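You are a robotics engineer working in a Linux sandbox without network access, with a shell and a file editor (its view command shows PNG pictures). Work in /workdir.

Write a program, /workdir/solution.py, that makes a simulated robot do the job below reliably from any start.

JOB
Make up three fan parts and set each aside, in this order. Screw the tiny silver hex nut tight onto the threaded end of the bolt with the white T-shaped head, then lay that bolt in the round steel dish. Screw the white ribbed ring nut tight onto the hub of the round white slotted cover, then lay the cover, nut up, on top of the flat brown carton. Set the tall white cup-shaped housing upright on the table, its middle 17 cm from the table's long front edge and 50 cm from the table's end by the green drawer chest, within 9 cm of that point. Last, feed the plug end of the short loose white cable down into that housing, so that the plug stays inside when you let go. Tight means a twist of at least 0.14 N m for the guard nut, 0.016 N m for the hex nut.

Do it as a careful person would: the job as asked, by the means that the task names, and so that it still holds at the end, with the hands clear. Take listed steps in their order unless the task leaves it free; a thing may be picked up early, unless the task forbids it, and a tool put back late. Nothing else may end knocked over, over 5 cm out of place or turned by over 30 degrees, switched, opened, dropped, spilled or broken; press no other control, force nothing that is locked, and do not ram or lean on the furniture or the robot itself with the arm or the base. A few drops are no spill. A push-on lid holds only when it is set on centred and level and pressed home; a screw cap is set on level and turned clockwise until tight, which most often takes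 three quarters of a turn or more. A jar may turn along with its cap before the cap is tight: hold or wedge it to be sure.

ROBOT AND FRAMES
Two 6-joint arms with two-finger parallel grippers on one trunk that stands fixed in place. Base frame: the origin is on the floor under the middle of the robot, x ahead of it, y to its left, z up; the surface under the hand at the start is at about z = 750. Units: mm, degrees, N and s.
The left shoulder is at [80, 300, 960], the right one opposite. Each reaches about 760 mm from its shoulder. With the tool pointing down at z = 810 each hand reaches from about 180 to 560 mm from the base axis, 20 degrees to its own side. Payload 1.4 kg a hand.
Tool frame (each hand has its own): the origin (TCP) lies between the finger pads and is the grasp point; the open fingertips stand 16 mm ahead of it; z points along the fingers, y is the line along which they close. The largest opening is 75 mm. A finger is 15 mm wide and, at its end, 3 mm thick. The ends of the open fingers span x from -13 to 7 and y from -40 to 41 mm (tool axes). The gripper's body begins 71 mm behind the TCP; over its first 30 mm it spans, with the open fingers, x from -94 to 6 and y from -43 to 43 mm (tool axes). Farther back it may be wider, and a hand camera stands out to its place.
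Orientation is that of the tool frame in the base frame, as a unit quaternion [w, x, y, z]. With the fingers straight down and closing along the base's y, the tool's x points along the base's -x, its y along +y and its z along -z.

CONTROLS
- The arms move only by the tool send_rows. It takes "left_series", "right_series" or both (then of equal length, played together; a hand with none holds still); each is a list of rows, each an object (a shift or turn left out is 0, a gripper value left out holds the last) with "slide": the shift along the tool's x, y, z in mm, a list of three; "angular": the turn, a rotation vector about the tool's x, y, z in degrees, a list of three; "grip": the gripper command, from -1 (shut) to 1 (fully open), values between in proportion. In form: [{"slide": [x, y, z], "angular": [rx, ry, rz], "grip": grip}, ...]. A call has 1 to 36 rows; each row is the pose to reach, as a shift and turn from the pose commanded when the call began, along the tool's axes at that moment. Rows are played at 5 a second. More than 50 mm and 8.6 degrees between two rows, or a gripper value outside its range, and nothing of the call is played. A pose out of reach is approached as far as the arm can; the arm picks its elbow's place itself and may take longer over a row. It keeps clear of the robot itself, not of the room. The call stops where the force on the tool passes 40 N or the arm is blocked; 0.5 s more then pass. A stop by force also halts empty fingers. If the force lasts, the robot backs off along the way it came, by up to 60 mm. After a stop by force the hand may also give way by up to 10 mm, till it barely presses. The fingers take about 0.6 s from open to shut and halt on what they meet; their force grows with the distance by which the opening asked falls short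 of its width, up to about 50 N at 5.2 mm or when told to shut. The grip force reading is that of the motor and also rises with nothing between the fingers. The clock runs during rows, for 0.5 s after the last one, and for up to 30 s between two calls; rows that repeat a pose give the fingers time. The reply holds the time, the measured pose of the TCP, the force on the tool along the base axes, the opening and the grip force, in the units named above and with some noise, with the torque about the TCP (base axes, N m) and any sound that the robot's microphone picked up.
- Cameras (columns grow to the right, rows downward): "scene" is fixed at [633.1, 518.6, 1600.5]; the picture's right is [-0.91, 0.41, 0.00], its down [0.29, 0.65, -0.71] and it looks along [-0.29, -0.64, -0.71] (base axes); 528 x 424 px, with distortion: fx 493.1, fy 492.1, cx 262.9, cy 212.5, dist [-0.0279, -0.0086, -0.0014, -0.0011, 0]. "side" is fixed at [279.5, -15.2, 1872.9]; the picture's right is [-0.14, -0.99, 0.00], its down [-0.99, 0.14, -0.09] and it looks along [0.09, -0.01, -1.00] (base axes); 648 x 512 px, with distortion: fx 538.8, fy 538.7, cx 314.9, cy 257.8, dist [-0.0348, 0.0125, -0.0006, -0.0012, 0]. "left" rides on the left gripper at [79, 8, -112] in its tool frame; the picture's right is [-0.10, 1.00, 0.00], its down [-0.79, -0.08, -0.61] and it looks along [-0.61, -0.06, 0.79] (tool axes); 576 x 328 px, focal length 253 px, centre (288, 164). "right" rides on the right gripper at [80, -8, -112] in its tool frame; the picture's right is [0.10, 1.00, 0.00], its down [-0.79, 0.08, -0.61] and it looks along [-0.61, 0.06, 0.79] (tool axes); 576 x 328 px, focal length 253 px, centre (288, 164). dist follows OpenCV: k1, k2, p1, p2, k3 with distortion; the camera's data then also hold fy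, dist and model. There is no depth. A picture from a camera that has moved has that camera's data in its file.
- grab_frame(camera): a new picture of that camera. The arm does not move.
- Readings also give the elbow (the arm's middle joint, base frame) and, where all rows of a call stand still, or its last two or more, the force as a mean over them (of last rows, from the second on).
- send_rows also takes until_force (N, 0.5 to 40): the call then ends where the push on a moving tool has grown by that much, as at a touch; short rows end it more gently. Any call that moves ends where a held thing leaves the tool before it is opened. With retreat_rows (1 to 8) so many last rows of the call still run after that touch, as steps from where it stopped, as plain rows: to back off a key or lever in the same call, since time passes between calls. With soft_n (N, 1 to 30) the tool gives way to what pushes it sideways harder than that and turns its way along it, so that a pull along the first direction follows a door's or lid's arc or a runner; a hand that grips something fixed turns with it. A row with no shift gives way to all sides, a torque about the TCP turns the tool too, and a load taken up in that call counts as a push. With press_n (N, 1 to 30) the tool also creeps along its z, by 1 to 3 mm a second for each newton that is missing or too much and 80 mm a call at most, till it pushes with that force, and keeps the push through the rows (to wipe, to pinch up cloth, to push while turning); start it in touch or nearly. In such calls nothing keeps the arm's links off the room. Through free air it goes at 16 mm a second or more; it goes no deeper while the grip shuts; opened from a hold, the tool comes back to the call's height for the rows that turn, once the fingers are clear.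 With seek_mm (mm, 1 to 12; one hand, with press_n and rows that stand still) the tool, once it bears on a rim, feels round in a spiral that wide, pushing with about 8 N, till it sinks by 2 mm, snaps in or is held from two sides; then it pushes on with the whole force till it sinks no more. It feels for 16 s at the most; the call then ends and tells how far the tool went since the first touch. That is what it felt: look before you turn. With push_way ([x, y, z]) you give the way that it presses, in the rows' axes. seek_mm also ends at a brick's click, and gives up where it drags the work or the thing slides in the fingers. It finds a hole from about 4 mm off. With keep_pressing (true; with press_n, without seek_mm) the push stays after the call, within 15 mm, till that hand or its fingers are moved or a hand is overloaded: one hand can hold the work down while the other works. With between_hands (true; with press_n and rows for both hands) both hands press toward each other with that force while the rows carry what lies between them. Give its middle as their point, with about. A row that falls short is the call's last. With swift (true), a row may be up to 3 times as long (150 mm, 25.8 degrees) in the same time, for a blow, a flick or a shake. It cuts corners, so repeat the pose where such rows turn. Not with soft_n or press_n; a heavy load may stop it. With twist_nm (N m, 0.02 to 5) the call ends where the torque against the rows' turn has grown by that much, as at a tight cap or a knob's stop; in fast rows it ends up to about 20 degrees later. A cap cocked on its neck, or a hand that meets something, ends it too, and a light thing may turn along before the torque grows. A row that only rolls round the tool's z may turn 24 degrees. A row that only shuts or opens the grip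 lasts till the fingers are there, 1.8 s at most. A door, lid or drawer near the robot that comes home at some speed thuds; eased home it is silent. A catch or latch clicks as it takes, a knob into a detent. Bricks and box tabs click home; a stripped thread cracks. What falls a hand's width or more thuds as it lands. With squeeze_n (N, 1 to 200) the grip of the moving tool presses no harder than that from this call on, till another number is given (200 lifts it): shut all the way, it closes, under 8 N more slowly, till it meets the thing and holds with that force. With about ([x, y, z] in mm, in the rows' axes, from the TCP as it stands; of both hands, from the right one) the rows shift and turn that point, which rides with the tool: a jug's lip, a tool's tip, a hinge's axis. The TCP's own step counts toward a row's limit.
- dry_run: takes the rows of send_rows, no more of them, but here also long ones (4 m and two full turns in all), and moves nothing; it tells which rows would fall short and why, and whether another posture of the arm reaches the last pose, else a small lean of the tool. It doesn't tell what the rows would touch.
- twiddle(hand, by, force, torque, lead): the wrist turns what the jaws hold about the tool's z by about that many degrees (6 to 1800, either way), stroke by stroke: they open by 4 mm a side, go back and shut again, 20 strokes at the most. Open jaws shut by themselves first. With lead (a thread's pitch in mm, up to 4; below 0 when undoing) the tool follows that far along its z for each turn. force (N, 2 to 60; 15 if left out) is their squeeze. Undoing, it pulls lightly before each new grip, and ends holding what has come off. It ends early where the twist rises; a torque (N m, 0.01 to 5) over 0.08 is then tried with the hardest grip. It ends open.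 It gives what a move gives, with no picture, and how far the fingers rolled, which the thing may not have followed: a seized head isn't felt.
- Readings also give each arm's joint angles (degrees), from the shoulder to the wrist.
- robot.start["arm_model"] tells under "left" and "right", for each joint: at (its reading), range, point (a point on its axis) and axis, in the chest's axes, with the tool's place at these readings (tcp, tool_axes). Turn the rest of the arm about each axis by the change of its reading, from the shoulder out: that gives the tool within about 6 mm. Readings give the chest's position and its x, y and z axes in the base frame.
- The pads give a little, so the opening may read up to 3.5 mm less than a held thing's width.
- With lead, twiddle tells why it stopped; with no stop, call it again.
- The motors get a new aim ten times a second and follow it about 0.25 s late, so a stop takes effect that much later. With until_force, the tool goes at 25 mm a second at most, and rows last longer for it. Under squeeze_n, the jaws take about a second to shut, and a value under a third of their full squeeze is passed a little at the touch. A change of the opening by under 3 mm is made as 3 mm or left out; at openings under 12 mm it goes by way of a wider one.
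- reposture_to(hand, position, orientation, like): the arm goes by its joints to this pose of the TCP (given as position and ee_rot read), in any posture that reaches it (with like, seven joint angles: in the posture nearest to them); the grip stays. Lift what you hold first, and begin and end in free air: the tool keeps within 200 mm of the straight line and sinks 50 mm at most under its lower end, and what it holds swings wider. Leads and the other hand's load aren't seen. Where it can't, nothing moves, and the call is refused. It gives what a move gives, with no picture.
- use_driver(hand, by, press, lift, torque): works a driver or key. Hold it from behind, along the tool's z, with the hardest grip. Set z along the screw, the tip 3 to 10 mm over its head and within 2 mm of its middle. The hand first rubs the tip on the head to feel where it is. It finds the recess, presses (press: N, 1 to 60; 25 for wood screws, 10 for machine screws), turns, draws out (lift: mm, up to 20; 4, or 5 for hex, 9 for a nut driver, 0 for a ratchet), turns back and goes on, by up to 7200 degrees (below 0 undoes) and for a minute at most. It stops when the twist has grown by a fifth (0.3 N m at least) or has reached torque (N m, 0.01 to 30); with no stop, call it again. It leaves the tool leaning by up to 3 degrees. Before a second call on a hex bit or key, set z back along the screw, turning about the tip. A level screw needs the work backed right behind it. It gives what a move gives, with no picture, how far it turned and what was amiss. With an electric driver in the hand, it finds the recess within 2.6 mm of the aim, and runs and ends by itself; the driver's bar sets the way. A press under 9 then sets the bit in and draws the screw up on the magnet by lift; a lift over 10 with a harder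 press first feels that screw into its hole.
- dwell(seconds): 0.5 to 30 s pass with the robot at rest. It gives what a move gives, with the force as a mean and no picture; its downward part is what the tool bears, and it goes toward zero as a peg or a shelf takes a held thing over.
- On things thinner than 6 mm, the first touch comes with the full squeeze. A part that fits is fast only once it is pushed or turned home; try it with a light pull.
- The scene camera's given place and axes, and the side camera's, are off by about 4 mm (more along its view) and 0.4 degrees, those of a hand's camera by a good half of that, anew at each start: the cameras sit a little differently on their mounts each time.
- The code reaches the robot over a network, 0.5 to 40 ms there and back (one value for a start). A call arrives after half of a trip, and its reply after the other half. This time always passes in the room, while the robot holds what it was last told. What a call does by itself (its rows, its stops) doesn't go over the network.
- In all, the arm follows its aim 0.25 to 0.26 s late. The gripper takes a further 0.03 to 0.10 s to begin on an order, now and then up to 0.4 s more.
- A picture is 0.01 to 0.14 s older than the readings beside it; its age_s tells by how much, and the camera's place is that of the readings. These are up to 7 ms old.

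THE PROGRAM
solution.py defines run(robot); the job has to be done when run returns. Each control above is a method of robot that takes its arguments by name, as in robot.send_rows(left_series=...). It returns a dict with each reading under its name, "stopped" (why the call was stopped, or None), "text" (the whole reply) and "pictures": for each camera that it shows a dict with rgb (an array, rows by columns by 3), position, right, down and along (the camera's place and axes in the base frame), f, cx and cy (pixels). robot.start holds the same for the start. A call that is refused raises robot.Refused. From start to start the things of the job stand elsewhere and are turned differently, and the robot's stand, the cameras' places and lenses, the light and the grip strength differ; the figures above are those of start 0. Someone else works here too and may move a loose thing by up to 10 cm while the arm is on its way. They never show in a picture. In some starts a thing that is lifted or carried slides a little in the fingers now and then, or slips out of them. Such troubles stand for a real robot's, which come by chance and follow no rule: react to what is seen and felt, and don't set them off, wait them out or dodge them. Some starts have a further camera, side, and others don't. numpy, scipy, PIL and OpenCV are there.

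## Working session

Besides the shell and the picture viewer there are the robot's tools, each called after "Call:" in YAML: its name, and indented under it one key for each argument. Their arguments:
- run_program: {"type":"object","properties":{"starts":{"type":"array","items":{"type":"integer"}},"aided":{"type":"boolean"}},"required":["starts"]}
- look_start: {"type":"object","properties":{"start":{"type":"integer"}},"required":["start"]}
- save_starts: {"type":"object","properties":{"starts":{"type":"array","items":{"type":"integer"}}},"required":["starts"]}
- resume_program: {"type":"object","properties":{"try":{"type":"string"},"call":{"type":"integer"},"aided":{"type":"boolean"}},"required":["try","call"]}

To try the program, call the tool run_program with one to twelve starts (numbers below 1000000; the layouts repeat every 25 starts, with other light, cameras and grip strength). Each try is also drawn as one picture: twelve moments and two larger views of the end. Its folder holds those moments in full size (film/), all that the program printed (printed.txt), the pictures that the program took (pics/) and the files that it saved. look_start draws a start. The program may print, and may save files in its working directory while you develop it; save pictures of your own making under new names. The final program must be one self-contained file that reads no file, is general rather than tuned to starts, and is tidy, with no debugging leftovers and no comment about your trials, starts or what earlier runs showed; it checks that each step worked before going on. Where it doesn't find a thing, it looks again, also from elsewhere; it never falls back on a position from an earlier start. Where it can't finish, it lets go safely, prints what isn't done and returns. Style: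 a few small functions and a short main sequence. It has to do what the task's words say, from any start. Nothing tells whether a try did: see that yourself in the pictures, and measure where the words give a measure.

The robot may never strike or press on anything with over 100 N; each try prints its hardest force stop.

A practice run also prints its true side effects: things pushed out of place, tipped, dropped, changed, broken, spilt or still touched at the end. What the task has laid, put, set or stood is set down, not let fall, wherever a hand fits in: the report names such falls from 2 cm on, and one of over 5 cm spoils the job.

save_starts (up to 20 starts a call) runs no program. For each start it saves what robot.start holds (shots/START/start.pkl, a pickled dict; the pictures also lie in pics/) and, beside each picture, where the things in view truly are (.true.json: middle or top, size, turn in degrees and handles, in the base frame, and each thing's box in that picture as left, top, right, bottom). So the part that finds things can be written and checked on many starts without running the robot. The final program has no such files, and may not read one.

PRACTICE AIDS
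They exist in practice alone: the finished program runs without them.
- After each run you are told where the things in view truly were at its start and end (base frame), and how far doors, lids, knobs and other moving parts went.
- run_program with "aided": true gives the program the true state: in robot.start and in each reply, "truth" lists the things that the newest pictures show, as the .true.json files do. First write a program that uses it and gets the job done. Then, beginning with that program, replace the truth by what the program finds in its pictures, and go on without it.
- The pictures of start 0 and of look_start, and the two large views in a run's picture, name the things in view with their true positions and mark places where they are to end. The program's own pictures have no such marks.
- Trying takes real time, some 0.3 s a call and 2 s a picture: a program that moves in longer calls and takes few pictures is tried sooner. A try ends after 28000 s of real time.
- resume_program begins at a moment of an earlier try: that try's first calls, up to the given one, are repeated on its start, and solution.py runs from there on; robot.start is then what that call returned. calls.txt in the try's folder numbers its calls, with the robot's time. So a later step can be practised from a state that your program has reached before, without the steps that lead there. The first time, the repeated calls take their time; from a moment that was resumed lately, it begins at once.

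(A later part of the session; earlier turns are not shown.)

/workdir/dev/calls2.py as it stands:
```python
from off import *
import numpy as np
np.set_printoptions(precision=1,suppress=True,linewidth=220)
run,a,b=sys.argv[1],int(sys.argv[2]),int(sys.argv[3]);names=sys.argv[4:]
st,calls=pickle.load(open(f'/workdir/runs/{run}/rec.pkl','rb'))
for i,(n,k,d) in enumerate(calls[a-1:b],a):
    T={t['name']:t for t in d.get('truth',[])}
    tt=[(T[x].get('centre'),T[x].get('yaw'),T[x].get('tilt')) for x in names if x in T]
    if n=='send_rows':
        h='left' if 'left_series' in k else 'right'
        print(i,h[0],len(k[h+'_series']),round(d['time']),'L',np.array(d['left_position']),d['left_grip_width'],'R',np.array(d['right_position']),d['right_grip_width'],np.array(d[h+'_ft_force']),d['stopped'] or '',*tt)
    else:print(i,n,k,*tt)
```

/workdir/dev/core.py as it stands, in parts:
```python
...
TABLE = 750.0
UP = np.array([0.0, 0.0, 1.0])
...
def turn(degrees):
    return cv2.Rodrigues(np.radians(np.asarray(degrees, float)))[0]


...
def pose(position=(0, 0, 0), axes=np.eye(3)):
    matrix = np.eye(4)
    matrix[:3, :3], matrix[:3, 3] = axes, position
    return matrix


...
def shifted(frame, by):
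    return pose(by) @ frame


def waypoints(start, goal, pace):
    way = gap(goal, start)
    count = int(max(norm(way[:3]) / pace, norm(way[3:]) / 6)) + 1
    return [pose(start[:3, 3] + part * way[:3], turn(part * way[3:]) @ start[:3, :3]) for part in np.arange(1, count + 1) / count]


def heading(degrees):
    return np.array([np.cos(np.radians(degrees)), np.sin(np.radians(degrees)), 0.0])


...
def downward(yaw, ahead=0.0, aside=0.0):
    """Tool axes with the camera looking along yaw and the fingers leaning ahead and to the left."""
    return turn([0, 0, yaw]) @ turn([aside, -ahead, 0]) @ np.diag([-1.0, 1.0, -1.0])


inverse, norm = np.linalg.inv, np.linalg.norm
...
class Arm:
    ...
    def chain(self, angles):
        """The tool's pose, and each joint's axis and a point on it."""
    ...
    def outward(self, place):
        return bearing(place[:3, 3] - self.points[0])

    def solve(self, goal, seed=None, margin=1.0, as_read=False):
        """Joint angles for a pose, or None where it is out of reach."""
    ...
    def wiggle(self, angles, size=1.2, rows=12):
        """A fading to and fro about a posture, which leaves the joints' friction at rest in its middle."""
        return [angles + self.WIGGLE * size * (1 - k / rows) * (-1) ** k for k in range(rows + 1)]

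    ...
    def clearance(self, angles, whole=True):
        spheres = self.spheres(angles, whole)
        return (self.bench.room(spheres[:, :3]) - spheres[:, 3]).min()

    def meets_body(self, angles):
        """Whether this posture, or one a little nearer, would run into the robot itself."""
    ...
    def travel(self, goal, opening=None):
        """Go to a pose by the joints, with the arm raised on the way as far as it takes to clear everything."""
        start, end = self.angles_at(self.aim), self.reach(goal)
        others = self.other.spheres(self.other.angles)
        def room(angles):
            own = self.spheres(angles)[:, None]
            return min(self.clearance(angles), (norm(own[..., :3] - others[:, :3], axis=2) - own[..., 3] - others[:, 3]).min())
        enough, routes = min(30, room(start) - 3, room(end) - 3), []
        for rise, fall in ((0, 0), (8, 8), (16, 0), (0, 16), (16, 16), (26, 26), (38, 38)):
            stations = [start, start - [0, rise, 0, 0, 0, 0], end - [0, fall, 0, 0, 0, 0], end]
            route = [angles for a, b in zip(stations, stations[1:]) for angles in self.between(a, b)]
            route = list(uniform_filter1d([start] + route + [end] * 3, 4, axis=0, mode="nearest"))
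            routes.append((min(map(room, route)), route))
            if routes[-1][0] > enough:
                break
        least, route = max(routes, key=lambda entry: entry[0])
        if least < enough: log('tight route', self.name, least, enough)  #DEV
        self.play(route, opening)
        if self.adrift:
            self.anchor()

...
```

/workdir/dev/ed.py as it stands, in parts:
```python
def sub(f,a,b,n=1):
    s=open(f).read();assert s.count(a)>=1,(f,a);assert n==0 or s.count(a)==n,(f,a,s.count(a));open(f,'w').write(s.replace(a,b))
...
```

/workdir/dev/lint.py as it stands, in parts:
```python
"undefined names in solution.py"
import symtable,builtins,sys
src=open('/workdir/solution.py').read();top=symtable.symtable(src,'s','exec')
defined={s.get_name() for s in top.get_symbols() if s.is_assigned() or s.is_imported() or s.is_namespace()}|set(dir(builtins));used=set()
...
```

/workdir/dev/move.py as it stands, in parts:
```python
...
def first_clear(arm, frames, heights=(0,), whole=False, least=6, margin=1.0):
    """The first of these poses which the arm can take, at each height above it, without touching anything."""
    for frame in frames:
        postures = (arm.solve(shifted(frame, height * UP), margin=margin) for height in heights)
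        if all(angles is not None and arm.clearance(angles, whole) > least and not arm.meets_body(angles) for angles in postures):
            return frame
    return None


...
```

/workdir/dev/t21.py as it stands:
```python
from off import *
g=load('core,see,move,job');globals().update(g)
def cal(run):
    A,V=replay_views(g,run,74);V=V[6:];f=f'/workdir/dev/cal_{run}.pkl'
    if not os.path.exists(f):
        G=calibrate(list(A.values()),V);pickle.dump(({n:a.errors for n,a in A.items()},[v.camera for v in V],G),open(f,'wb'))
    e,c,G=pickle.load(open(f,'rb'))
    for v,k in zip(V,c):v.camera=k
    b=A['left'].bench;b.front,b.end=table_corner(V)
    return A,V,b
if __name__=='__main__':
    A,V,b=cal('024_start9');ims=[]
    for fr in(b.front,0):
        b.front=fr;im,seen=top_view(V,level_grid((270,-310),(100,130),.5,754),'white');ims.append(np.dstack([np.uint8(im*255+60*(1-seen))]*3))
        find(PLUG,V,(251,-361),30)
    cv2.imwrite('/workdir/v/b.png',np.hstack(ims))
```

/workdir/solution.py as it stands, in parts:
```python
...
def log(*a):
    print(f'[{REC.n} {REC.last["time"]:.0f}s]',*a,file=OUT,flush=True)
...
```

```bash
cd /workdir/dev; python3 calls2.py 036_start184 476 556 "cable plug" 2>&1 | cut -c1-200 | head -90; cat pics.py | head -40
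```

```text
476 r 5 1059 L [230.6 410.8 992.9] 74.6 R [ 374.9 -221.4  766.2] 2.4 [-0.1 -0.1  5.9]  ([376.0, -382.0, 758.0], 88.0, 96)
477 r 8 1061 L [230.7 410.9 992.9] 74.6 R [ 375.4 -222.2  820.8] 2.4 [-0.1  0.9 -1.6]  ([380.0, -366.0, 759.0], 88.0, 96)
478 r 14 1064 L [230.8 410.9 993. ] 74.6 R [ 322.4 -142.9 1107.4] 2.4 [ 0.5 -1.4 -1.4]  ([360.0, -216.0, 984.0], 110.0, 89)
479 r 5 1066 L [230.8 410.9 993. ] 74.6 R [ 322.  -142.5 1107.7] 2.4 [ 1.3 -0.6 -1.9]  ([360.0, -215.0, 984.0], 111.0, 88)
480 grab_frame {'camera': 'right'} ([360.0, -215.0, 984.0], 111.0, 88)
481 r 8 1068 L [230.8 411.  993.1] 74.6 R [ 255.1 -108.1 1113.2] 2.4 [1.2 0.2 1.7]  ([313.0, -170.0, 990.0], 128.0, 86)
482 r 5 1070 L [230.8 411.  993.1] 74.6 R [ 255.  -108.1 1113.1] 2.4 [2.9 1.1 2.3]  ([308.0, -168.0, 988.0], 125.0, 88)
483 grab_frame {'camera': 'right'} ([308.0, -168.0, 988.0], 125.0, 88)
484 r 8 1072 L [230.9 411.  993.1] 74.6 R [ 286.1  -71.4 1110.7] 2.4 [-0.2 -2.5 -3.2]  ([335.0, -134.0, 984.0], 118.0, 91)
485 r 5 1073 L [230.7 411.1 993.1] 74.6 R [ 286.   -70.6 1110.6] 2.4 [-3.2 -2.  -4. ]  ([338.0, -130.0, 984.0], 124.0, 89)
486 grab_frame {'camera': 'right'} ([338.0, -130.0, 984.0], 124.0, 89)
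487 r 9 1076 L [230.7 411.1 993.1] 74.6 R [ 298.8 -137.3 1115.4] 2.4 [0.9 0.6 2.8]  ([341.0, -194.0, 986.0], 120.0, 86)
488 r 5 1077 L [230.8 411.1 993.1] 74.6 R [ 298.8 -137.4 1115.4] 2.4 [1.2 0.2 2. ]  ([339.0, -197.0, 987.0], 115.0, 87)
489 grab_frame {'camera': 'right'} ([339.0, -197.0, 987.0], 115.0, 87)
490 r 8 1079 L [230.8 411.2 993.2] 74.6 R [ 236.6 -105.1 1118.8] 2.4 [-0.2 -0.8 -0.9]  ([294.0, -157.0, 990.0], 130.0, 86)
491 r 5 1081 L [230.8 411.2 993.2] 74.6 R [ 236.6 -105.  1118.8] 2.4 [ 1.1 -0.6  0.7]  ([291.0, -156.0, 989.0], 128.0, 87)
492 grab_frame {'camera': 'right'} ([291.0, -156.0, 989.0], 128.0, 87)
493 r 8 1083 L [230.8 411.2 993.2] 74.6 R [ 264.7  -69.1 1112.6] 2.4 [-1.2 -1.2 -3.1]  ([316.0, -124.0, 983.0], 121.0, 90)
494 r 5 1084 L [230.8 411.2 993.2] 74.6 R [ 264.7  -69.1 1112.8] 2.4 [-1.5 -1.5 -2.3]  ([319.0, -120.0, 983.0], 127.0, 88)
495 grab_frame {'camera': 'right'} ([319.0, -120.0, 983.0], 127.0, 88)
496 r 9 1087 L [230.9 411.2 993.3] 74.6 R [ 279.4 -128.1 1119.2] 2.4 [0.3 1.  2.1]  ([326.0, -178.0, 988.0], 123.0, 86)
497 r 5 1088 L [230.9 411.2 993.3] 74.6 R [ 279.4 -128.1 1119.2] 2.4 [0.3 0.7 1.7]  ([325.0, -181.0, 988.0], 119.0, 87)
498 grab_frame {'camera': 'right'} ([325.0, -181.0, 988.0], 119.0, 87)
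499 r 8 1090 L [230.9 411.3 993.3] 74.6 R [ 214.2  -98.3 1121.3] 2.4 [ 0.1 -0.5  0.1]  ([269.0, -139.0, 988.0], 131.0, 88)
500 r 5 1092 L [230.9 411.3 993.4] 74.6 R [ 214.2  -98.3 1121.3] 2.4 [ 2.1 -0.2 -0.2]  ([272.0, -140.0, 989.0], 132.0, 87)
501 grab_frame {'camera': 'right'} ([272.0, -140.0, 989.0], 132.0, 87)
502 r 8 1094 L [230.9 411.3 993.4] 74.6 R [ 243.   -65.1 1113.7] 2.4 [ 0.2 -2.  -3.3]  ([297.0, -112.0, 981.0], 125.0, 89)
503 r 5 1096 L [230.9 411.3 993.4] 74.6 R [ 243.   -65.1 1113.9] 2.4 [-0.5 -1.6 -1.8]  ([300.0, -109.0, 981.0], 131.0, 87)
504 grab_frame {'camera': 'right'} ([300.0, -109.0, 981.0], 131.0, 87)
505 l 5 1097 L [231.  411.3 993.4] 74.6 R [ 243.  -65. 1114.] 2.4 [-0.1 -1.3 -1.1]  ([301.0, -108.0, 981.0], 132.0, 87)
506 r 25 1103 L [231.  411.3 993.5] 74.6 R [ 377.2 -259.2  942.5] 2.4 [-3.2 -0.9 -0.6]  ([377.0, -198.0, 818.0], -96.0, 91)
507 r 19 1107 L [231.  411.4 993.5] 74.6 R [ 381.5 -383.2  830.9] 2.4 [0.3 0.7 0.4]  ([380.0, -248.0, 757.0], -91.0, 90)
508 r 7 1109 L [231.  411.4 993.5] 74.6 R [ 381.4 -383.2  830.8] 2.4 [-0.4  0.   1.7]  ([380.0, -248.0, 757.0], -91.0, 90)
509 r 6 1111 L [231.  411.4 993.6] 74.6 R [ 379.8 -382.2  784.7] 2.4 [-0.9  0.4  1.6]  ([382.0, -227.0, 757.0], -91.0, 90)
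510 r 10 1113 L [231.1 411.4 993.6] 74.6 R [ 379.9 -382.9  766.3] 2.4 [-0.1 -0.1  6. ]  ([382.0, -222.0, 757.0], -91.0, 90)
511 r 3 1114 L [231.1 411.4 993.6] 74.6 R [ 379.9 -382.   766.7] 2.4 [ 1.6 -0.4  1.8]  ([382.0, -222.0, 757.0], -91.0, 90)
512 r 5 1116 L [231.1 411.4 993.6] 74.6 R [ 382.  -382.1  767. ] 22.3 [ 2.  -0.5  1.6]  ([382.0, -222.0, 756.0], -91.0, 90)
513 r 8 1118 L [231.1 411.4 993.6] 74.6 R [ 375.5 -381.9  822. ] 22.3 [ 0.6 -0.4 -1.3]  ([382.0, -222.0, 756.0], -91.0, 90)
514 r 23 1123 L [231.  411.4 993.6] 74.6 R [ 223.5 -427.2  964.7] 22.3 [-0.5  0.8  0.1]  ([382.0, -222.0, 756.0], -91.0, 90)
515 r 19 1128 L [231.  411.4 993.6] 74.6 R [ 336.4  -65.7 1032.6] 22.3 [-3.  -3.5 -1.6]  ([382.0, -222.0, 756.0], -91.0, 90)
516 grab_frame {'camera': 'right'} ([382.0, -222.0, 756.0], -91.0, 90)
517 dry_run {'right_series': [{'slide': [0.31625255885080605, 1.9039061917618483, -99.51596999574178], 'angular': [0.06665607719418613, -15.997502697313461, -0.08062668464333687]}, {'slide': [24.52090
518 r 14 1133 L [231.  411.4 993.6] 74.6 R [ 264.3 -303.3 1002.2] 22.3 [2.6 0.9 1.3]  ([382.0, -222.0, 756.0], -91.0, 90)
519 grab_frame {'camera': 'right'} ([382.0, -222.0, 756.0], -91.0, 90)
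520 r 16 1138 L [231.  411.5 993.6] 74.6 R [ 388.6 -375.6  827.9] 32.4 [0.  0.3 2.2]  ([382.0, -222.0, 756.0], -91.0, 90)
521 grab_frame {'camera': 'right'} ([382.0, -222.0, 756.0], -91.0, 90)
522 r 6 1141 L [231.  411.5 993.7] 74.6 R [ 386.3 -375.6  784.1] 32.4 [-0.4  1.   1.9]  ([382.0, -222.0, 756.0], -91.0, 90)
523 r 14 1144 L [231.  411.5 993.7] 74.6 R [ 379.3 -376.   771.4] 32.4 [-1.3 -0.9 -0.2]  ([382.0, -222.0, 756.0], -91.0, 90)
524 r 6 1146 L [231.  411.5 993.7] 74.6 R [ 381.1 -376.2  766.1] 32.4 [-3.9  0.1  5.7]  ([382.0, -222.0, 756.0], -91.0, 90)
525 r 5 1148 L [231.  411.5 993.7] 74.6 R [ 379.6 -376.2  765.9] 2.4 [-1.8  0.   6.3]  ([385.0, -223.0, 757.0], -89.0, 75)
526 r 8 1150 L [231.  411.5 993.7] 74.6 R [ 378.5 -375.3  820. ] 2.4 [ 0.3  0.2 -1.7]  ([393.0, -244.0, 761.0], -94.0, 79)
527 r 14 1154 L [231.  411.5 993.7] 74.6 R [ 347.1 -455.8 1107.2] 2.4 [ 1.  -0.1 -0.4]  ([389.0, -381.0, 1003.0], -124.0, 97)
528 r 5 1155 L [231.  411.5 993.7] 74.6 R [ 347.1 -455.8 1107.3] 2.4 [ 0.8  0.7 -0.7]  ([388.0, -381.0, 1002.0], -123.0, 96)
529 grab_frame {'camera': 'right'} ([388.0, -381.0, 1002.0], -123.0, 96)
530 r 8 1157 L [231.  411.5 993.7] 74.6 R [ 333.1 -412.9 1111.6] 2.4 [ 1.9 -1.3  2. ]  ([366.0, -340.0, 1006.0], -120.0, 97)
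531 r 5 1159 L [231.  411.5 993.7] 74.6 R [ 333.1 -412.9 1111.6] 2.4 [ 1.3 -1.3  1.4]  ([365.0, -338.0, 1006.0], -118.0, 96)
532 grab_frame {'camera': 'right'} ([365.0, -338.0, 1006.0], -118.0, 96)
533 r 9 1161 L [231.  411.5 993.7] 74.6 R [ 393.  -362.1 1107.1] 2.4 [-2.5  0.5 -3. ]  ([408.0, -287.0, 1000.0], -105.0, 95)
534 r 5 1162 L [231.  411.5 993.7] 74.6 R [ 393.1 -362.1 1107.1] 2.4 [-1.8  0.1 -3.3]  ([410.0, -286.0, 1001.0], -106.0, 96)
535 grab_frame {'camera': 'right'} ([410.0, -286.0, 1001.0], -106.0, 96)
536 r 10 1165 L [231.  411.5 993.8] 74.6 R [ 325.3 -460.3 1111.1] 2.4 [ 1.7 -0.3  3. ]  ([375.0, -393.0, 1003.0], -130.0, 100)
537 r 5 1167 L [231.  411.5 993.8] 74.6 R [ 325.3 -460.3 1111. ] 2.4 [1.4 1.2 1.2]  ([374.0, -394.0, 1002.0], -131.0, 100)
538 grab_frame {'camera': 'right'} ([374.0, -394.0, 1002.0], -131.0, 100)
539 r 8 1169 L [231.  411.5 993.8] 74.6 R [ 313.5 -420.8 1114.3] 2.4 [ 0.9 -2.1  0.8]  ([356.0, -354.0, 1006.0], -127.0, 100)
540 r 5 1170 L [231.  411.5 993.8] 74.6 R [ 313.5 -420.8 1114.3] 2.4 [ 1.4 -1.5  0.6]  ([355.0, -352.0, 1006.0], -125.0, 100)
541 grab_frame {'camera': 'right'} ([355.0, -352.0, 1006.0], -125.0, 100)
542 r 9 1173 L [231.  411.5 993.8] 74.6 R [ 377.8 -372.2 1110. ] 2.4 [ 0.  -0.1 -1.4]  ([402.0, -301.0, 1001.0], -112.0, 98)
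543 r 5 1174 L [231.  411.5 993.8] 74.6 R [ 377.8 -372.2 1110. ] 2.4 [ 0.2 -1.1 -0.8]  ([404.0, -299.0, 1002.0], -113.0, 99)
544 grab_frame {'camera': 'right'} ([404.0, -299.0, 1002.0], -113.0, 99)
545 r 10 1177 L [231.  411.5 993.8] 74.6 R [ 302.2 -468.7 1114.5] 2.4 [ 1.6 -0.2  0. ]  ([361.0, -410.0, 1005.0], -138.0, 103)
546 r 5 1178 L [231.  411.5 993.8] 74.6 R [ 302.2 -468.7 1114.5] 2.4 [-0.2 -0.9  0.6]  ([360.0, -412.0, 1004.0], -139.0, 103)
547 grab_frame {'camera': 'right'} ([360.0, -412.0, 1004.0], -139.0, 103)
548 r 8 1180 L [231.  411.5 993.8] 74.6 R [ 293.7 -430.1 1118.8] 2.4 [ 0.9 -0.1  1.4]  ([347.0, -370.0, 1009.0], -136.0, 103)
549 r 5 1182 L [231.  411.5 993.8] 74.6 R [ 293.7 -430.1 1118.8] 2.4 [1.4 0.5 0.7]  ([346.0, -368.0, 1009.0], -134.0, 103)
550 grab_frame {'camera': 'right'} ([346.0, -368.0, 1009.0], -134.0, 103)
551 r 9 1184 L [231.  411.5 993.8] 74.6 R [ 360.  -385.  1111.6] 2.4 [-0.8 -1.5 -0.8]  ([394.0, -318.0, 1000.0], -119.0, 101)
552 r 5 1186 L [231.  411.5 993.8] 74.6 R [ 360.  -385.  1111.6] 2.4 [-0.8 -0.3 -0.5]  ([395.0, -317.0, 1001.0], -120.0, 102)
553 grab_frame {'camera': 'right'} ([395.0, -317.0, 1001.0], -120.0, 102)
554 l 5 1187 L [231.  411.5 993.8] 74.6 R [ 360.1 -384.9 1111.7] 2.4 [0.8 0.  0.1]  ([395.0, -317.0, 1001.0], -120.0, 102)
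555 r 13 1190 L [231.  411.5 993.8] 74.6 R [ 372.3 -260.7  945.2] 2.4 [-2.7 -1.8 -1.4]  ([366.0, -190.0, 842.0], -88.0, 89)
556 r 19 1195 L [231.  411.5 993.8] 74.6 R [ 376.9 -383.6  831.2] 2.4 [0.2 1.1 1.2]  ([367.0, -260.0, 761.0], -87.0, 88)
"pics.py run:call[,call..] ... [crop=x0,y0,x1,y1] [zoom=2] [cols=3] [g=0.7]  -> v/a.png ; negative numbers count pictures from the end; a-b ranges"
from off import *
import cv2,numpy as np
o=dict(a.split('=') for a in sys.argv[1:] if '=' in a);ims=[];lab=[]
for a in sys.argv[1:]:
    if '=' in a: continue
    run,sel=a.split(':');start,calls=pickle.load(open(f'/workdir/runs/{run}/rec.pkl','rb'))
    P=[(i+1,k['camera'],d['pictures'][k['camera']]['rgb']) for i,(n,k,d) in enumerate(calls) if n=='grab_frame']
    if 'cam' in o:P=[p for p in P if p[1] in o['cam']]
    S=[]
    for t in sel.split(','):
        if t[0]=='-':S+=P[int(t):]
        elif '-' in t:lo,hi=map(int,t.split('-'));S+=[p for p in P if lo<=p[0]<=hi]
        else:S+=[p for p in P if p[0]==int(t)]
    for i,c,im in S:
        im=np.asarray(im,np.uint8)[:,:,::-1]
        if 'crop' in o:x0,y0,x1,y1=map(int,o['crop'].split(','));im=im[y0:y1,x0:x1]
        z=float(o.get('zoom',1));im=cv2.resize(im,None,fx=z,fy=z,interpolation=cv2.INTER_CUBIC if z>1 else cv2.INTER_AREA)
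        ims.append(np.uint8(255*(im/255)**float(o.get('g',1))));lab.append(f'{run[9:]}:{i}{c[0]}')
cv2.imwrite('/workdir/v/a.png',mont(ims,min(len(ims),int(o.get('cols',3))),lab))
```

```bash
cd /workdir/dev; python3 pics.py 036_start184:450,480,483,489,498,529,532,547,600 cols=3 zoom=0.9
```

```text
(no output)
```

View /workdir/v/a.png

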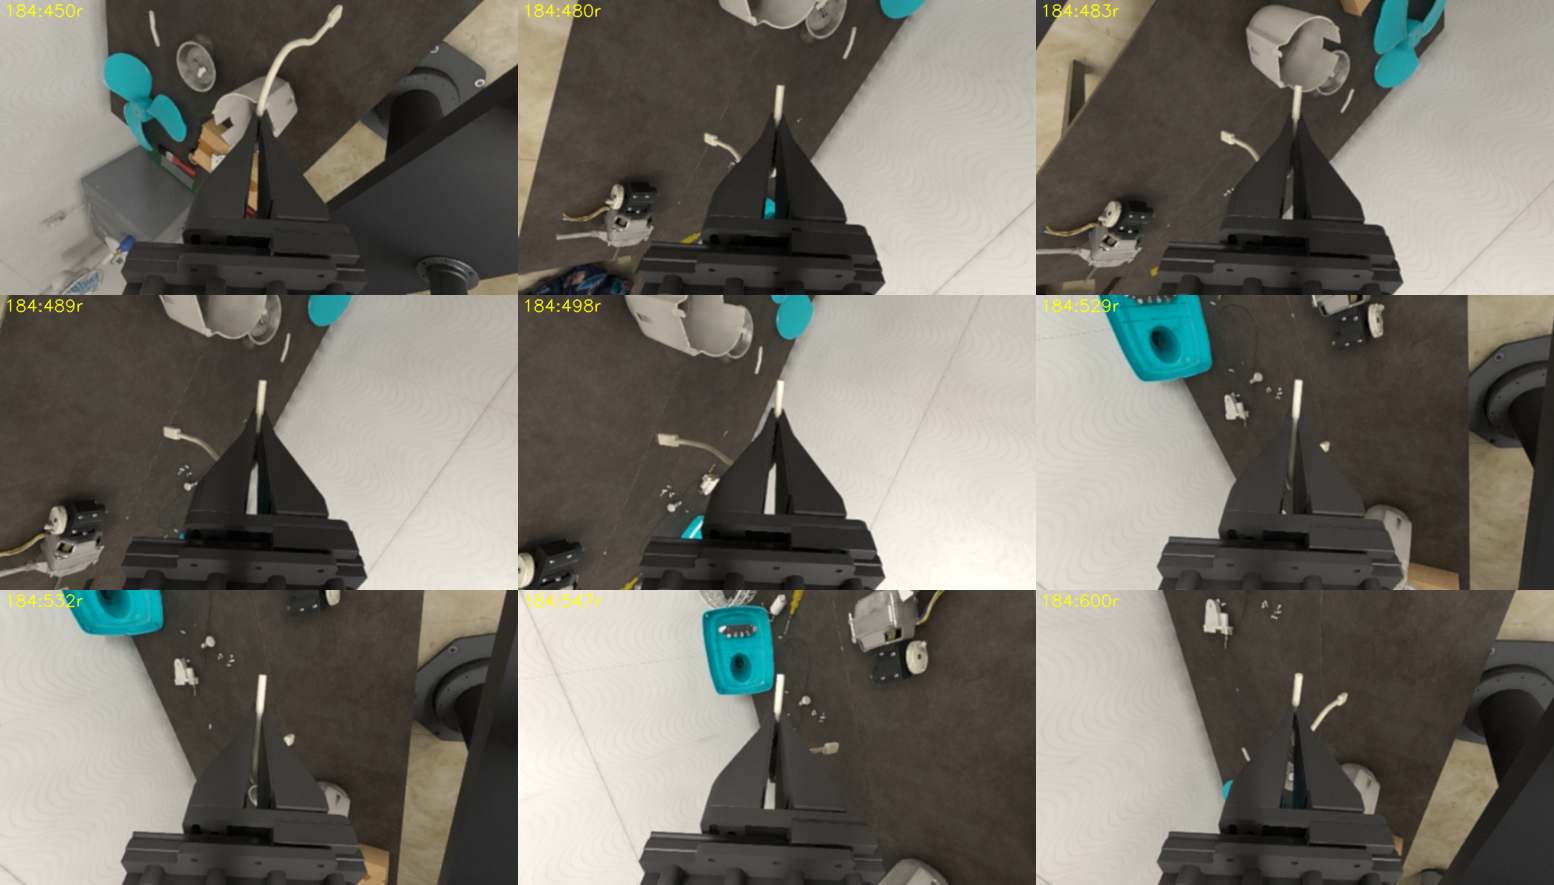

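```bash
cd /workdir/runs; for d in 02[89]_* 03*; do f=$d/out.txt; [ -f $f ] || continue; h=$(grep -c "plug hidden" $f); t=$(grep "plug tip" $f | awk '{print $5}' | tr '\n' ' '); e=$(grep "plug tip" $f | head -1 | sed 's/.*\] \[\([^]]*\)\] \[\([^]]*\)\] (\[\([^]]*\)\].*/\1 | \2 | \3/'); echo "$d hidden=$h areas=$t $e"; done | cut -c1-170
```

```text
028_start101 hidden=0 areas= 
028_start108 hidden=0 areas=654  [426 923s] plug tip 654 [514.96 -95.73 947.56] [ 423.88 -166.72 1102.56] ([427.0, -121.0, 963.0], -69.0, 90)
028_start111 hidden=0 areas= 
028_start113 hidden=0 areas=2507  [400 850s] plug tip 2507 [ 396.23 -307.31  947.18] [ 381.22 -253.19 1102.18] ([405.0, -303.0, 949.0], 100.0, 90)
028_start116 hidden=0 areas=1377  [416 900s] plug tip 1377 [ 421.61 -114.91  947.13] [ 438.58 -163.25 1102.13] ([424.0, -121.0, 957.0], -52.0, 91)
028_start122 hidden=0 areas= 
029_start101 hidden=0 areas=1298    4.93 -10.67   0.   |  286.36 -184.66 1098.3  | 320.0, -230.0, 948.0
029_start111 hidden=0 areas= 
029_start117 hidden=0 areas=982  -0.04  2.29  0.   |  352.08 -366.79 1097.76 | 370.0, -319.0, 956.0
029_start120 hidden=0 areas=1067  -3.54 -0.16  0.   |  328.75 -201.38 1098.49 | 331.0, -158.0, 949.0
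029_start122 hidden=0 areas=1271  -1.25 -7.22  0.   |  288.96 -229.4  1096.22 | 315.0, -277.0, 945.0
029_start124 hidden=0 areas=1322   -0.79 -12.67  -0.   |  328.53 -184.46 1098.99 | 358.0, -235.0, 953.0
030_start103 hidden=0 areas=1077   3.77  7.26 -0.   |  376.48 -194.94 1098.42 | 384.0, -147.0, 967.0
030_start106 hidden=0 areas=1112  -3.66 -3.46 -0.   |  409.69 -143.29 1101.57 | 439.0, -188.0, 958.0
030_start107 hidden=0 areas=1107  -3.96  4.76  0.   |  272.19 -328.08 1100.55 | 296.0, -277.0, 957.0
030_start118 hidden=0 areas=1087  2.72 0.68 0.   |  387.35 -357.63 1100.53 | 404.0, -320.0, 958.0
030_start119 hidden=0 areas=1087  2.32 2.49 0.   |  403.88 -355.77 1100.02 | 405.0, -315.0, 958.0
030_start121 hidden=0 areas= 
030_start136 hidden=0 areas=1041  -0.63  0.39 -0.   |  326.32 -244.26 1099.03 | 337.0, -201.0, 960.0
030_start142 hidden=0 areas=1000  0.31 3.47 0.   |  347.74 -356.65 1098.81 | 366.0, -307.0, 955.0
031_start125 hidden=0 areas=1341    2.52 -12.57  -0.   |  274.34 -232.1  1097.37 | 317.0, -278.0, 949.0
031_start127 hidden=0 areas= 
031_start129 hidden=0 areas=1082  -1.87 -0.98  0.   |  291.35 -280.61 1098.65 | 295.0, -242.0, 948.0
031_start130 hidden=0 areas=1155  0.39 1.6  0.   |  385.55 -355.85 1101.2  | 409.0, -316.0, 958.0
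031_start134 hidden=0 areas=1294    3.55 -12.61  -0.   |  341.23 -186.63 1099.38 | 362.0, -236.0, 954.0
031_start135 hidden=0 areas=1366   -2.57 -11.7    0.   |  345.05 -234.44 1101.22 | 362.0, -283.0, 950.0
031_start137 hidden=0 areas= 
031_start146 hidden=0 areas=1029   3.11  1.19 -0.   |  404.81 -409.68 1100.43 | 436.0, -368.0, 958.0
032_start126 hidden=0 areas=1373    2.41 -12.41   0.   |  286.66 -191.6  1099.01 | 317.0, -239.0, 953.0
032_start128 hidden=0 areas= 
032_start131 hidden=0 areas=1090   0.05 -4.73 -0.   |  404.84 -143.91 1099.68 | 438.0, -191.0, 959.0
032_start133 hidden=0 areas=1105   2.22  2.65 -0.   |  426.07 -321.63 1097.88 | 452.0, -272.0, 957.0
032_start138 hidden=0 areas= 
032_start139 hidden=0 areas= 
032_start140 hidden=0 areas=1310   -1.3  -10.05  -0.   |  386.05 -231.86 1099.24 | 397.0, -277.0, 948.0
032_start148 hidden=0 areas=1021  -1.24  7.2  -0.   |  395.33 -268.31 1101.21 | 390.0, -226.0, 952.0
033_start148 hidden=0 areas= 
034_start152 hidden=0 areas= 
034_start153 hidden=0 areas=870  14.47  8.83 -0.   |  413.02 -331.9  1098.7  | 457.0, -276.0, 970.0
034_start154 hidden=0 areas= 
034_start155 hidden=0 areas=1082   2.8  -3.52  0.   |  383.83 -361.2  1100.78 | 408.0, -323.0, 953.0
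034_start156 hidden=0 areas=984  -4.39 -7.83 -0.   |  417.09 -143.76 1099.06 | 444.0, -193.0, 953.0
034_start157 hidden=0 areas=1200  -4.93  5.79  0.   |  276.92 -324.48 1099.38 | 300.0, -281.0, 954.0
034_start163 hidden=0 areas= 
034_start164 hidden=0 areas=1138   0.4   3.53 -0.   |  403.25 -314.39 1100.75 | 417.0, -272.0, 960.0
035_start152 hidden=0 areas=974  23.56 11.58 -0.   |  366.25 -401.57 1101.56 | 405.0, -367.0, 985.0
035_start154 hidden=0 areas=1006   0.64 -1.08 -0.   |  287.29 -282.52 1098.85 | 294.0, -246.0, 955.0
035_start158 hidden=0 areas=1109  4.47 1.53 0.   |  423.21 -326.72 1098.63 | 454.0, -281.0, 961.0
035_start159 hidden=0 areas=1272    3.08 -13.8   -0.   |  339.21 -189.48 1099.79 | 361.0, -242.0, 954.0
035_start160 hidden=0 areas=1341   -1.58 -11.26   0.   |  350.52 -234.13 1101.06 | 366.0, -281.0, 948.0
035_start161 hidden=0 areas=968   0.83 -0.72  0.   |  325.21 -250.32 1100.52 | 339.0, -208.0, 962.0
035_start162 hidden=0 areas=993  -5.35 -5.4   0.   |  373.11 -147.83 1100.32 | 408.0, -194.0, 957.0
035_start165 hidden=0 areas=1266   -2.16 -12.47   0.   |  383.75 -234.17 1100.09 | 391.0, -285.0, 950.0
036_start166 hidden=0 areas=1038 1152  -3.81  6.48  0.   |  393.84 -188.69 1100.21 | 380.0, -144.0, 954.0
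036_start167 hidden=0 areas=961   1.39  1.29 -0.   |  357.49 -359.06 1098.88 | 372.0, -312.0, 956.0
036_start168 hidden=0 areas=1103  0.39 3.91 0.   |  387.27 -359.12 1099.75 | 405.0, -320.0, 958.0
036_start170 hidden=0 areas=1040  -2.25 -1.07  0.   |  333.08 -199.93 1101.18 | 331.0, -157.0, 955.0
036_start177 hidden=3 areas=1077 1858  14.27 15.89 -0.   |  364.98 -400.1  1098.03 | 397.0, -369.0, 978.0
036_start181 hidden=0 areas=1258 1257  -3.62 -9.78 -0.   |  416.16 -461.73 1104.01 | 446.0, -435.0, 957.0
036_start184 hidden=6 areas=1438 1125    0.22 -14.19  -0.   |  346.06 -189.1  1100.03 | 367.0, -241.0, 954.0
036_start185 hidden=0 areas=1334  -1.6 -9.9  0.  |  343.53 -237.17 1099.12 | 360.0, -284.0, 949.0
```

```bash
cd /workdir/dev; cat t31.py off.py | head -80
```

```text
from t21 import *
def bench(run):
    A,V,b0=cal(run);e,c,G=pickle.load(open(f'cal_{run}.pkl','rb'))
    b=Bench.__new__(Bench);b.robot=b0.robot;b.places={};b.front,b.end=b0.front,b0.end;b.cable=np.zeros((0,3));b.clutter=covered_points(V,b.front);b.robot.dry_run=lambda **k:{"text":""};b.grain=G;b.arms=b.left,b.right=A['left'],A['right'];b.hex_turned=b.ring_turned=None
    for a in b.arms:a.bench=b;a.errors=e[a.name];a.fixes=[(v.angles,v.camera) for v in V if v.arm is a]
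    for k in SEARCH_ORDER:b.notice(k,V,*WORK_AREA)
    return b,V
def view_at(b,run,call,locate=True):
    st,calls=pickle.load(open(f'/workdir/runs/{run}/rec.pkl','rb'))
    d=[c[2] for c in calls[:call] if 'time' in c[2]][-1]
    for a in b.arms:a.note(d)
    b.robot.grab_frame=lambda camera:calls[call-1][2];a=getattr(b,calls[call-1][1]['camera'])
    return located_view(a) if locate else View(a)
if __name__=='__main__':
    b,V=bench('028_start111');print(V[-1].truth['steel screw dish'])
    b,V=bench('028_start122');v=view_at(b,'028_start122',76);p=b.places[BOLT][:3,3]
    for L in('white','shade'):find(BOLT._replace(layer=L),[v],p,10)
    b.notice(BOLT,[v],p)
    grid=level_grid(p[:2],60,.3,761);cv2.imwrite('/workdir/v/a.png',np.uint8(np.hstack([top_view([v],grid,'white')[0]*255,np.exp(top_view([v],grid,'shade')[0]).clip(0,255)])))
"offline helpers"
import pickle,types,sys,time,os
sys.path.append('/workdir');from mont import mont
def load(parts):
    g={'log':print}
    exec('\n'.join(open(f'/workdir/dev/{p}.py').read() for p in parts.split(',')),g);g['np'].set_printoptions(precision=2,suppress=True,linewidth=170);return g
def replay_views(g,run,upto=None):
    start,calls=pickle.load(open(f'/workdir/runs/{run}/rec.pkl','rb'))
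    r=types.SimpleNamespace(start=start);b=types.SimpleNamespace(robot=r,front=0);A={n:g['Arm'](b,n) for n in('left','right')};V=[];T={}
    for t in start.get('truth',[]):T[t['name']]=t
    for i,(name,kw,d) in enumerate(calls[:upto]):
        for t in d.get('truth',[]):T[t['name']]=t
        if 'time' in d:
            for a in A.values():a.note(d)
        if name=='grab_frame' and kw['camera'] in A:
            r.grab_frame=lambda camera:d;v=g['View'](A[kw['camera']]);v.truth=dict(T);v.call=i;v.opening=v.arm.opening;V.append(v)
    return A,V
def survey(g,run):
    A,V=replay_views(g,run,38 if run<'01' else 78);V=V if run<'01' else V[6:]
    e,cams,G=pickle.load(open(f'/workdir/dev/cal_{run}.pkl','rb'))
    for v,c in zip(V,cams):v.camera=c
    return A,V
RUNS=['007_start0','007_start3','007_start6','007_start7','007_start19','007_start34']
RUNS2=['021_start0','021_start5','021_start10','021_start23']
```

```bash
cd /workdir/dev; for f in core see move job; do cp $f.py ${f}_v7.py; done
cat > head.txt <<'EOF'
"""Make up the fan parts: hex nut on the bolt, ring nut on the cover, cable into the housing.

The arms' readings are some millimetres and degrees off, so the hand cameras first survey the table, and its
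grain calibrates both arms. Each thing is then found by its shape in top views and looked at again before it is
touched. Every step is checked, and tried anew after a mishap.

Poses are 4 x 4 matrices in the base frame; lengths are in mm and angles in degrees.
"""
EOF
cat > final.py <<'EOF'
# final.py -> /workdir/solution.py without development lines
import re
parts=[open(f'/workdir/dev/{p}.py').read() for p in ('core','see','move','job')]
src=open('/workdir/dev/head.txt').read()+'\n\n'.join(parts)
src=''.join(l for l in src.splitlines(True) if '#DEV' not in l)
src=re.sub(r'\n{4,}','\n\n\n',src).rstrip()+'\n'
open('/workdir/solution.py','w').write(src)
compile(src,'solution.py','exec');print(len(src.splitlines()),'lines')
EOF
python3 final.py; cat lint.py; python3 -m pyflakes ../solution.py 2>&1 | head; awk 'length>130{print NR": "length}' ../solution.py | wc -l; awk 'length>120{n++}END{print n}' ../solution.py; grep -n "log(\|tr(\|layout(\|DEV" ../solution.py
```

```text
1621 lines
"undefined names in solution.py"
import symtable,builtins,sys
src=open('/workdir/solution.py').read();top=symtable.symtable(src,'s','exec')
defined={s.get_name() for s in top.get_symbols() if s.is_assigned() or s.is_imported() or s.is_namespace()}|set(dir(builtins));used=set()
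def walk(t):
    for s in t.get_symbols():
        if s.is_referenced() and (s.is_global() or t is top):
            used.add(s.get_name())
            if s.get_name() not in defined:print('undefined',s.get_name(),'in',t.get_name())
        if t is not top and t.get_type()=='function' and s.is_local() and not s.is_referenced() and not s.is_parameter() and s.get_name()!='_' and not any(s.get_name() in [f for f in c.get_frees()] for c in t.get_children() if c.get_type()=='function'):print('unused local',s.get_name(),'in',t.get_name())
    for c in t.get_children():walk(c)
walk(top);print('unused:',sorted(defined-used-set(dir(builtins))))
python3.13: No module named pyflakes
6
36
310:    shade, palest = np.log(rgb.mean(2, dtype=np.float32) + 10), np.float32(rgb.min(2))
311:    colour = np.log(cv2.GaussianBlur(np.float32(rgb), (0, 0), 0.7) + 10)
```

```bash
cd /workdir/dev; python3 lint.py; awk 'length>128{print NR": "$0}' ../solution.py; grep -n "#" ../solution.py | grep -v "# ------" | cut -c1-190
```

```text
unused local grip in play
unused local least in travel
unused local errors in cameras
unused local along in centre_line
unused local farthest in plug_over
unused: ['run']
68:     return [pose(start[:3, 3] + part * way[:3], turn(part * way[3:]) @ start[:3, :3]) for part in np.arange(1, count + 1) / count]
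158:         self.opening, self.force, self.moment = (np.array(reply[self.name + key]) for key in ("_grip_width", "_ft_force", "_moment"))
261:         way += [self.chain(posture)[0] for posture in self.wiggle(angles, 1.6)[:2]] + [shifted(self.chain(angles)[0], [-10, 0, -4])]
400:     fine, coarse = (cv2.GaussianBlur(shade * weight, (0, 0), s) / (cv2.GaussianBlur(weight, (0, 0), s) + 1e-4) for s in (1.1, 5))
497:     patch = cv2.resize(cv2.getRectSubPix(np.exp(view.layers["shade"]), (24, 24), tuple(expected)), None, fx=8, fy=8, interpolation=cv2.INTER_CUBIC)
682:     spread = sum(norm(np.roll(outline, k, 0) - np.roll(outline, -k, 0), axis=1) for k in range(4, 25, 4))  # least at the two ends
867:         if all(angles is not None and arm.clearance(angles, whole) > least and not arm.meets_body(angles) for angles in postures):
874:     frames = (pose(point, downward(arm.outward(pose(point)) + swerve, lean)) @ pose([np.interp(lean, [20, 40], [0.27, -0.07]) * back, 0, -back])
984:     outline = [np.r_[(place[:3, 3] + kind.bulk[2] * heading(way))[:2], z] for way in range(0, 360, 30) for z in (TABLE, kind.bulk[3])]
1483:     """Where the plug's tip hangs, in the tool's axes, or None. The cable is what stays white while the table passes behind it."""
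1533:     """Hold the plug over the housing, and follow the housing if it has been moved. Returns the hand's pose and the point aimed at."""
96:    # joint zeros, joint sag, base shift and tilt, tool shift and tilt
99:    MARGIN = np.array([[6, -6], [6, -6], [34, -6], [6, -6], [6, -6], [4, -4]])  # to the joints' limits and a straight elbow
101:    # spheres (x, y, z, radius; tool axes) round the gripper's body and camera, and round its fingers
324:    # corners of a finger in tool axes, y counted from its gripping face
571:# A shape is drawn in the level plane at `height`, `half` a side wide, and repeats every `period` degrees.
572:# A thing's bulk is a box with rounded corners: half length, half width, radius, top.
587:CABLE_POINTS = 36  # the whole cable is longer than so many steps of 5 mm
682:    spread = sum(norm(np.roll(outline, k, 0) - np.roll(outline, -k, 0), axis=1) for k in range(4, 25, 4))  # least at the two ends
748:# x, y (for the left arm), z, yaw, lean ahead, lean aside
754:BEAM = (145, 450, 855)  # how far it reaches ahead, aside and up
788:        self.cable = self.clutter = np.zeros((0, 3))  # points of the cable, and of things that are no part of the job
789:        self.hex_turned = self.ring_turned = 0  # degrees by which each nut has been run down
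840:            for group in [views] + [[view] for view in views if len(views) > 1]:  # where it arches, merged views lose it
897:# height of the pads, opening before, least and most opening when held, step between the yaws that suit
902:HOVER, SKIM = 60, 22  # heights at which things are carried; the top-heavy housing only skims the table
915:            if 55 < abs(wrapped(way + side - yaw)) < 130:  # plain wall, away from the bulge and the notch
1077:SHANK = np.array([[36, 0, -8], [9, 0, -5.2]])  # its tip, and its root near the head, in the lying bolt's axes
1078:NUT_PADS = np.array([2.5, 0, 11])              # where the nut's lower face is between the fingers while it is run down
1080:HEX_ROLL = -20                                 # farther back than this, the two grippers' bodies would touch
1139:    for inward in (1.8, 3.5, 0):  # the hand gives way outward as it presses
1171:    last = LAST_ROLL - (30 if right.opening > 10.6 else 0)  # held by its corners: stop so that the next grip meets flats
1288:    if norm(gap(cover, bench.places[COVER])) < 12:  # it was seen better before the nut hid it
1290:    axis = axis @ pose([2, 0, 0])  # the hand gives way outward as it presses
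1396:PLUG_DROP = 155  # about how far the plug's tip hangs below fingers that hold the cable's other end
```

```bash
cd /workdir/dev; cat ed.py; cat > e_16.py <<'EOF'
from ed import *
sub('core.py','''    count = int(max(norm(way[:3]) / pace, norm(way[3:]) / 6)) + 1
    return [pose(start[:3, 3] + part * way[:3], turn(part * way[3:]) @ start[:3, :3]) for part in np.arange(1, count + 1) / count]
''','''    count = int(max(norm(way[:3]) / pace, norm(way[3:]) / 6)) + 1
    parts = np.arange(1, count + 1) / count
    return [pose(start[:3, 3] + part * way[:3], turn(part * way[3:]) @ start[:3, :3]) for part in parts]
''')
sub('core.py','''        self.opening, self.force, self.moment = (np.array(reply[self.name + key]) for key in ("_grip_width", "_ft_force", "_moment"))
''','''        self.opening = reply[self.name + "_grip_width"]
        self.force, self.moment = np.array(reply[self.name + "_ft_force"]), np.array(reply[self.name + "_moment"])
''')
sub('core.py','''        way += [self.chain(posture)[0] for posture in self.wiggle(angles, 1.6)[:2]] + [shifted(self.chain(angles)[0], [-10, 0, -4])]
''','''        way += [self.chain(posture)[0] for posture in self.wiggle(angles, 1.6)[:2]]
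        way.append(shifted(self.chain(angles)[0], [-10, 0, -4]))
''')
sub('core.py','''    fine, coarse = (cv2.GaussianBlur(shade * weight, (0, 0), s) / (cv2.GaussianBlur(weight, (0, 0), s) + 1e-4) for s in (1.1, 5))
''','''    fine, coarse = (cv2.GaussianBlur(shade * weight, (0, 0), blur) / (cv2.GaussianBlur(weight, (0, 0), blur) + 1e-4)
                    for blur in (1.1, 5))
''')
sub('core.py','''    patch = cv2.resize(cv2.getRectSubPix(np.exp(view.layers["shade"]), (24, 24), tuple(expected)), None, fx=8, fy=8, interpolation=cv2.INTER_CUBIC)
''','''    patch = cv2.getRectSubPix(np.exp(view.layers["shade"]), (24, 24), tuple(expected))
    patch = cv2.resize(patch, None, fx=8, fy=8, interpolation=cv2.INTER_CUBIC)
''')
sub('core.py','''        least, route = max(routes, key=lambda entry: entry[0])
        if least < enough: log('tight route', self.name, least, enough)  #DEV
''','''        _, route = max(routes, key=lambda entry: entry[0])
        if _ < enough: log('tight route', self.name, _, enough)  #DEV
''')
sub('see.py','''    spread = sum(norm(np.roll(outline, k, 0) - np.roll(outline, -k, 0), axis=1) for k in range(4, 25, 4))  # least at the two ends
''','''    # neighbours to either side of an outline's point lie closest together at its two ends
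    spread = sum(norm(np.roll(outline, k, 0) - np.roll(outline, -k, 0), axis=1) for k in range(4, 25, 4))
''')
sub('move.py','''    for frame in frames:
        postures = (arm.solve(shifted(frame, height * UP), margin=margin) for height in heights)
        if all(angles is not None and arm.clearance(angles, whole) > least and not arm.meets_body(angles) for angles in postures):
            return frame
''','''    def clear(frame):
        angles = arm.solve(frame, margin=margin)
        return angles is not None and arm.clearance(angles, whole) > least and not arm.meets_body(angles)
    for frame in frames:
        if all(clear(shifted(frame, height * UP)) for height in heights):
            return frame
''')
sub('move.py','''    frames = (pose(point, downward(arm.outward(pose(point)) + swerve, lean)) @ pose([np.interp(lean, [20, 40], [0.27, -0.07]) * back, 0, -back])
              for lean''','''    yaw = arm.outward(pose(point)) + swerve
    frames = (pose(point, downward(yaw, lean)) @ pose([np.interp(lean, [20, 40], [0.27, -0.07]) * back, 0, -back])
              for lean''')
sub('move.py','''    outline = [np.r_[(place[:3, 3] + kind.bulk[2] * heading(way))[:2], z] for way in range(0, 360, 30) for z in (TABLE, kind.bulk[3])]
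''','''    outline = [np.r_[(place[:3, 3] + kind.bulk[2] * heading(way))[:2], z]
               for way in range(0, 360, 30) for z in (TABLE, kind.bulk[3])]
''')
sub('job.py','''"""Where the plug's tip hangs, in the tool's axes, or None. The cable is what stays white while the table passes behind it."""''',
'''"""Where the plug's tip hangs (tool axes), or None. The cable is what stays white as the table passes behind it."""''')
sub('job.py','''"""Hold the plug over the housing, and follow the housing if it has been moved. Returns the hand's pose and the point aimed at."""''',
'''"""Hold the plug over the housing, also after that was moved. Returns the hand's pose and the point aimed at."""''')
EOF
python3 e_16.py && python3 final.py && python3 lint.py; awk 'length>120{print NR": "length}' ../solution.py | tr '\n' ' '
```

```text
def sub(f,a,b,n=1):
    s=open(f).read();assert s.count(a)>=1,(f,a);assert n==0 or s.count(a)==n,(f,a,s.count(a));open(f,'w').write(s.replace(a,b))
def cut(f,start,end,new):
    s=open(f).read();i=s.index(start);j=s.index(end,i) if end else len(s);open(f,'w').write(s[:i]+new+s[j:])
1631 lines
unused local grip in play
unused local errors in cameras
unused local along in centre_line
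unused local farthest in plug_over
unused: ['run']
100: 124 103: 121 187: 123 188: 122 274: 127 569: 128 646: 124 654: 125 701: 124 703: 126 709: 128 756: 126 757: 125 841: 127 843: 121 846: 121 1001: 122 1024: 125 1106: 123 1168: 126 1181: 121 1228: 125 1410: 128 1481: 124 1535: 121 
```

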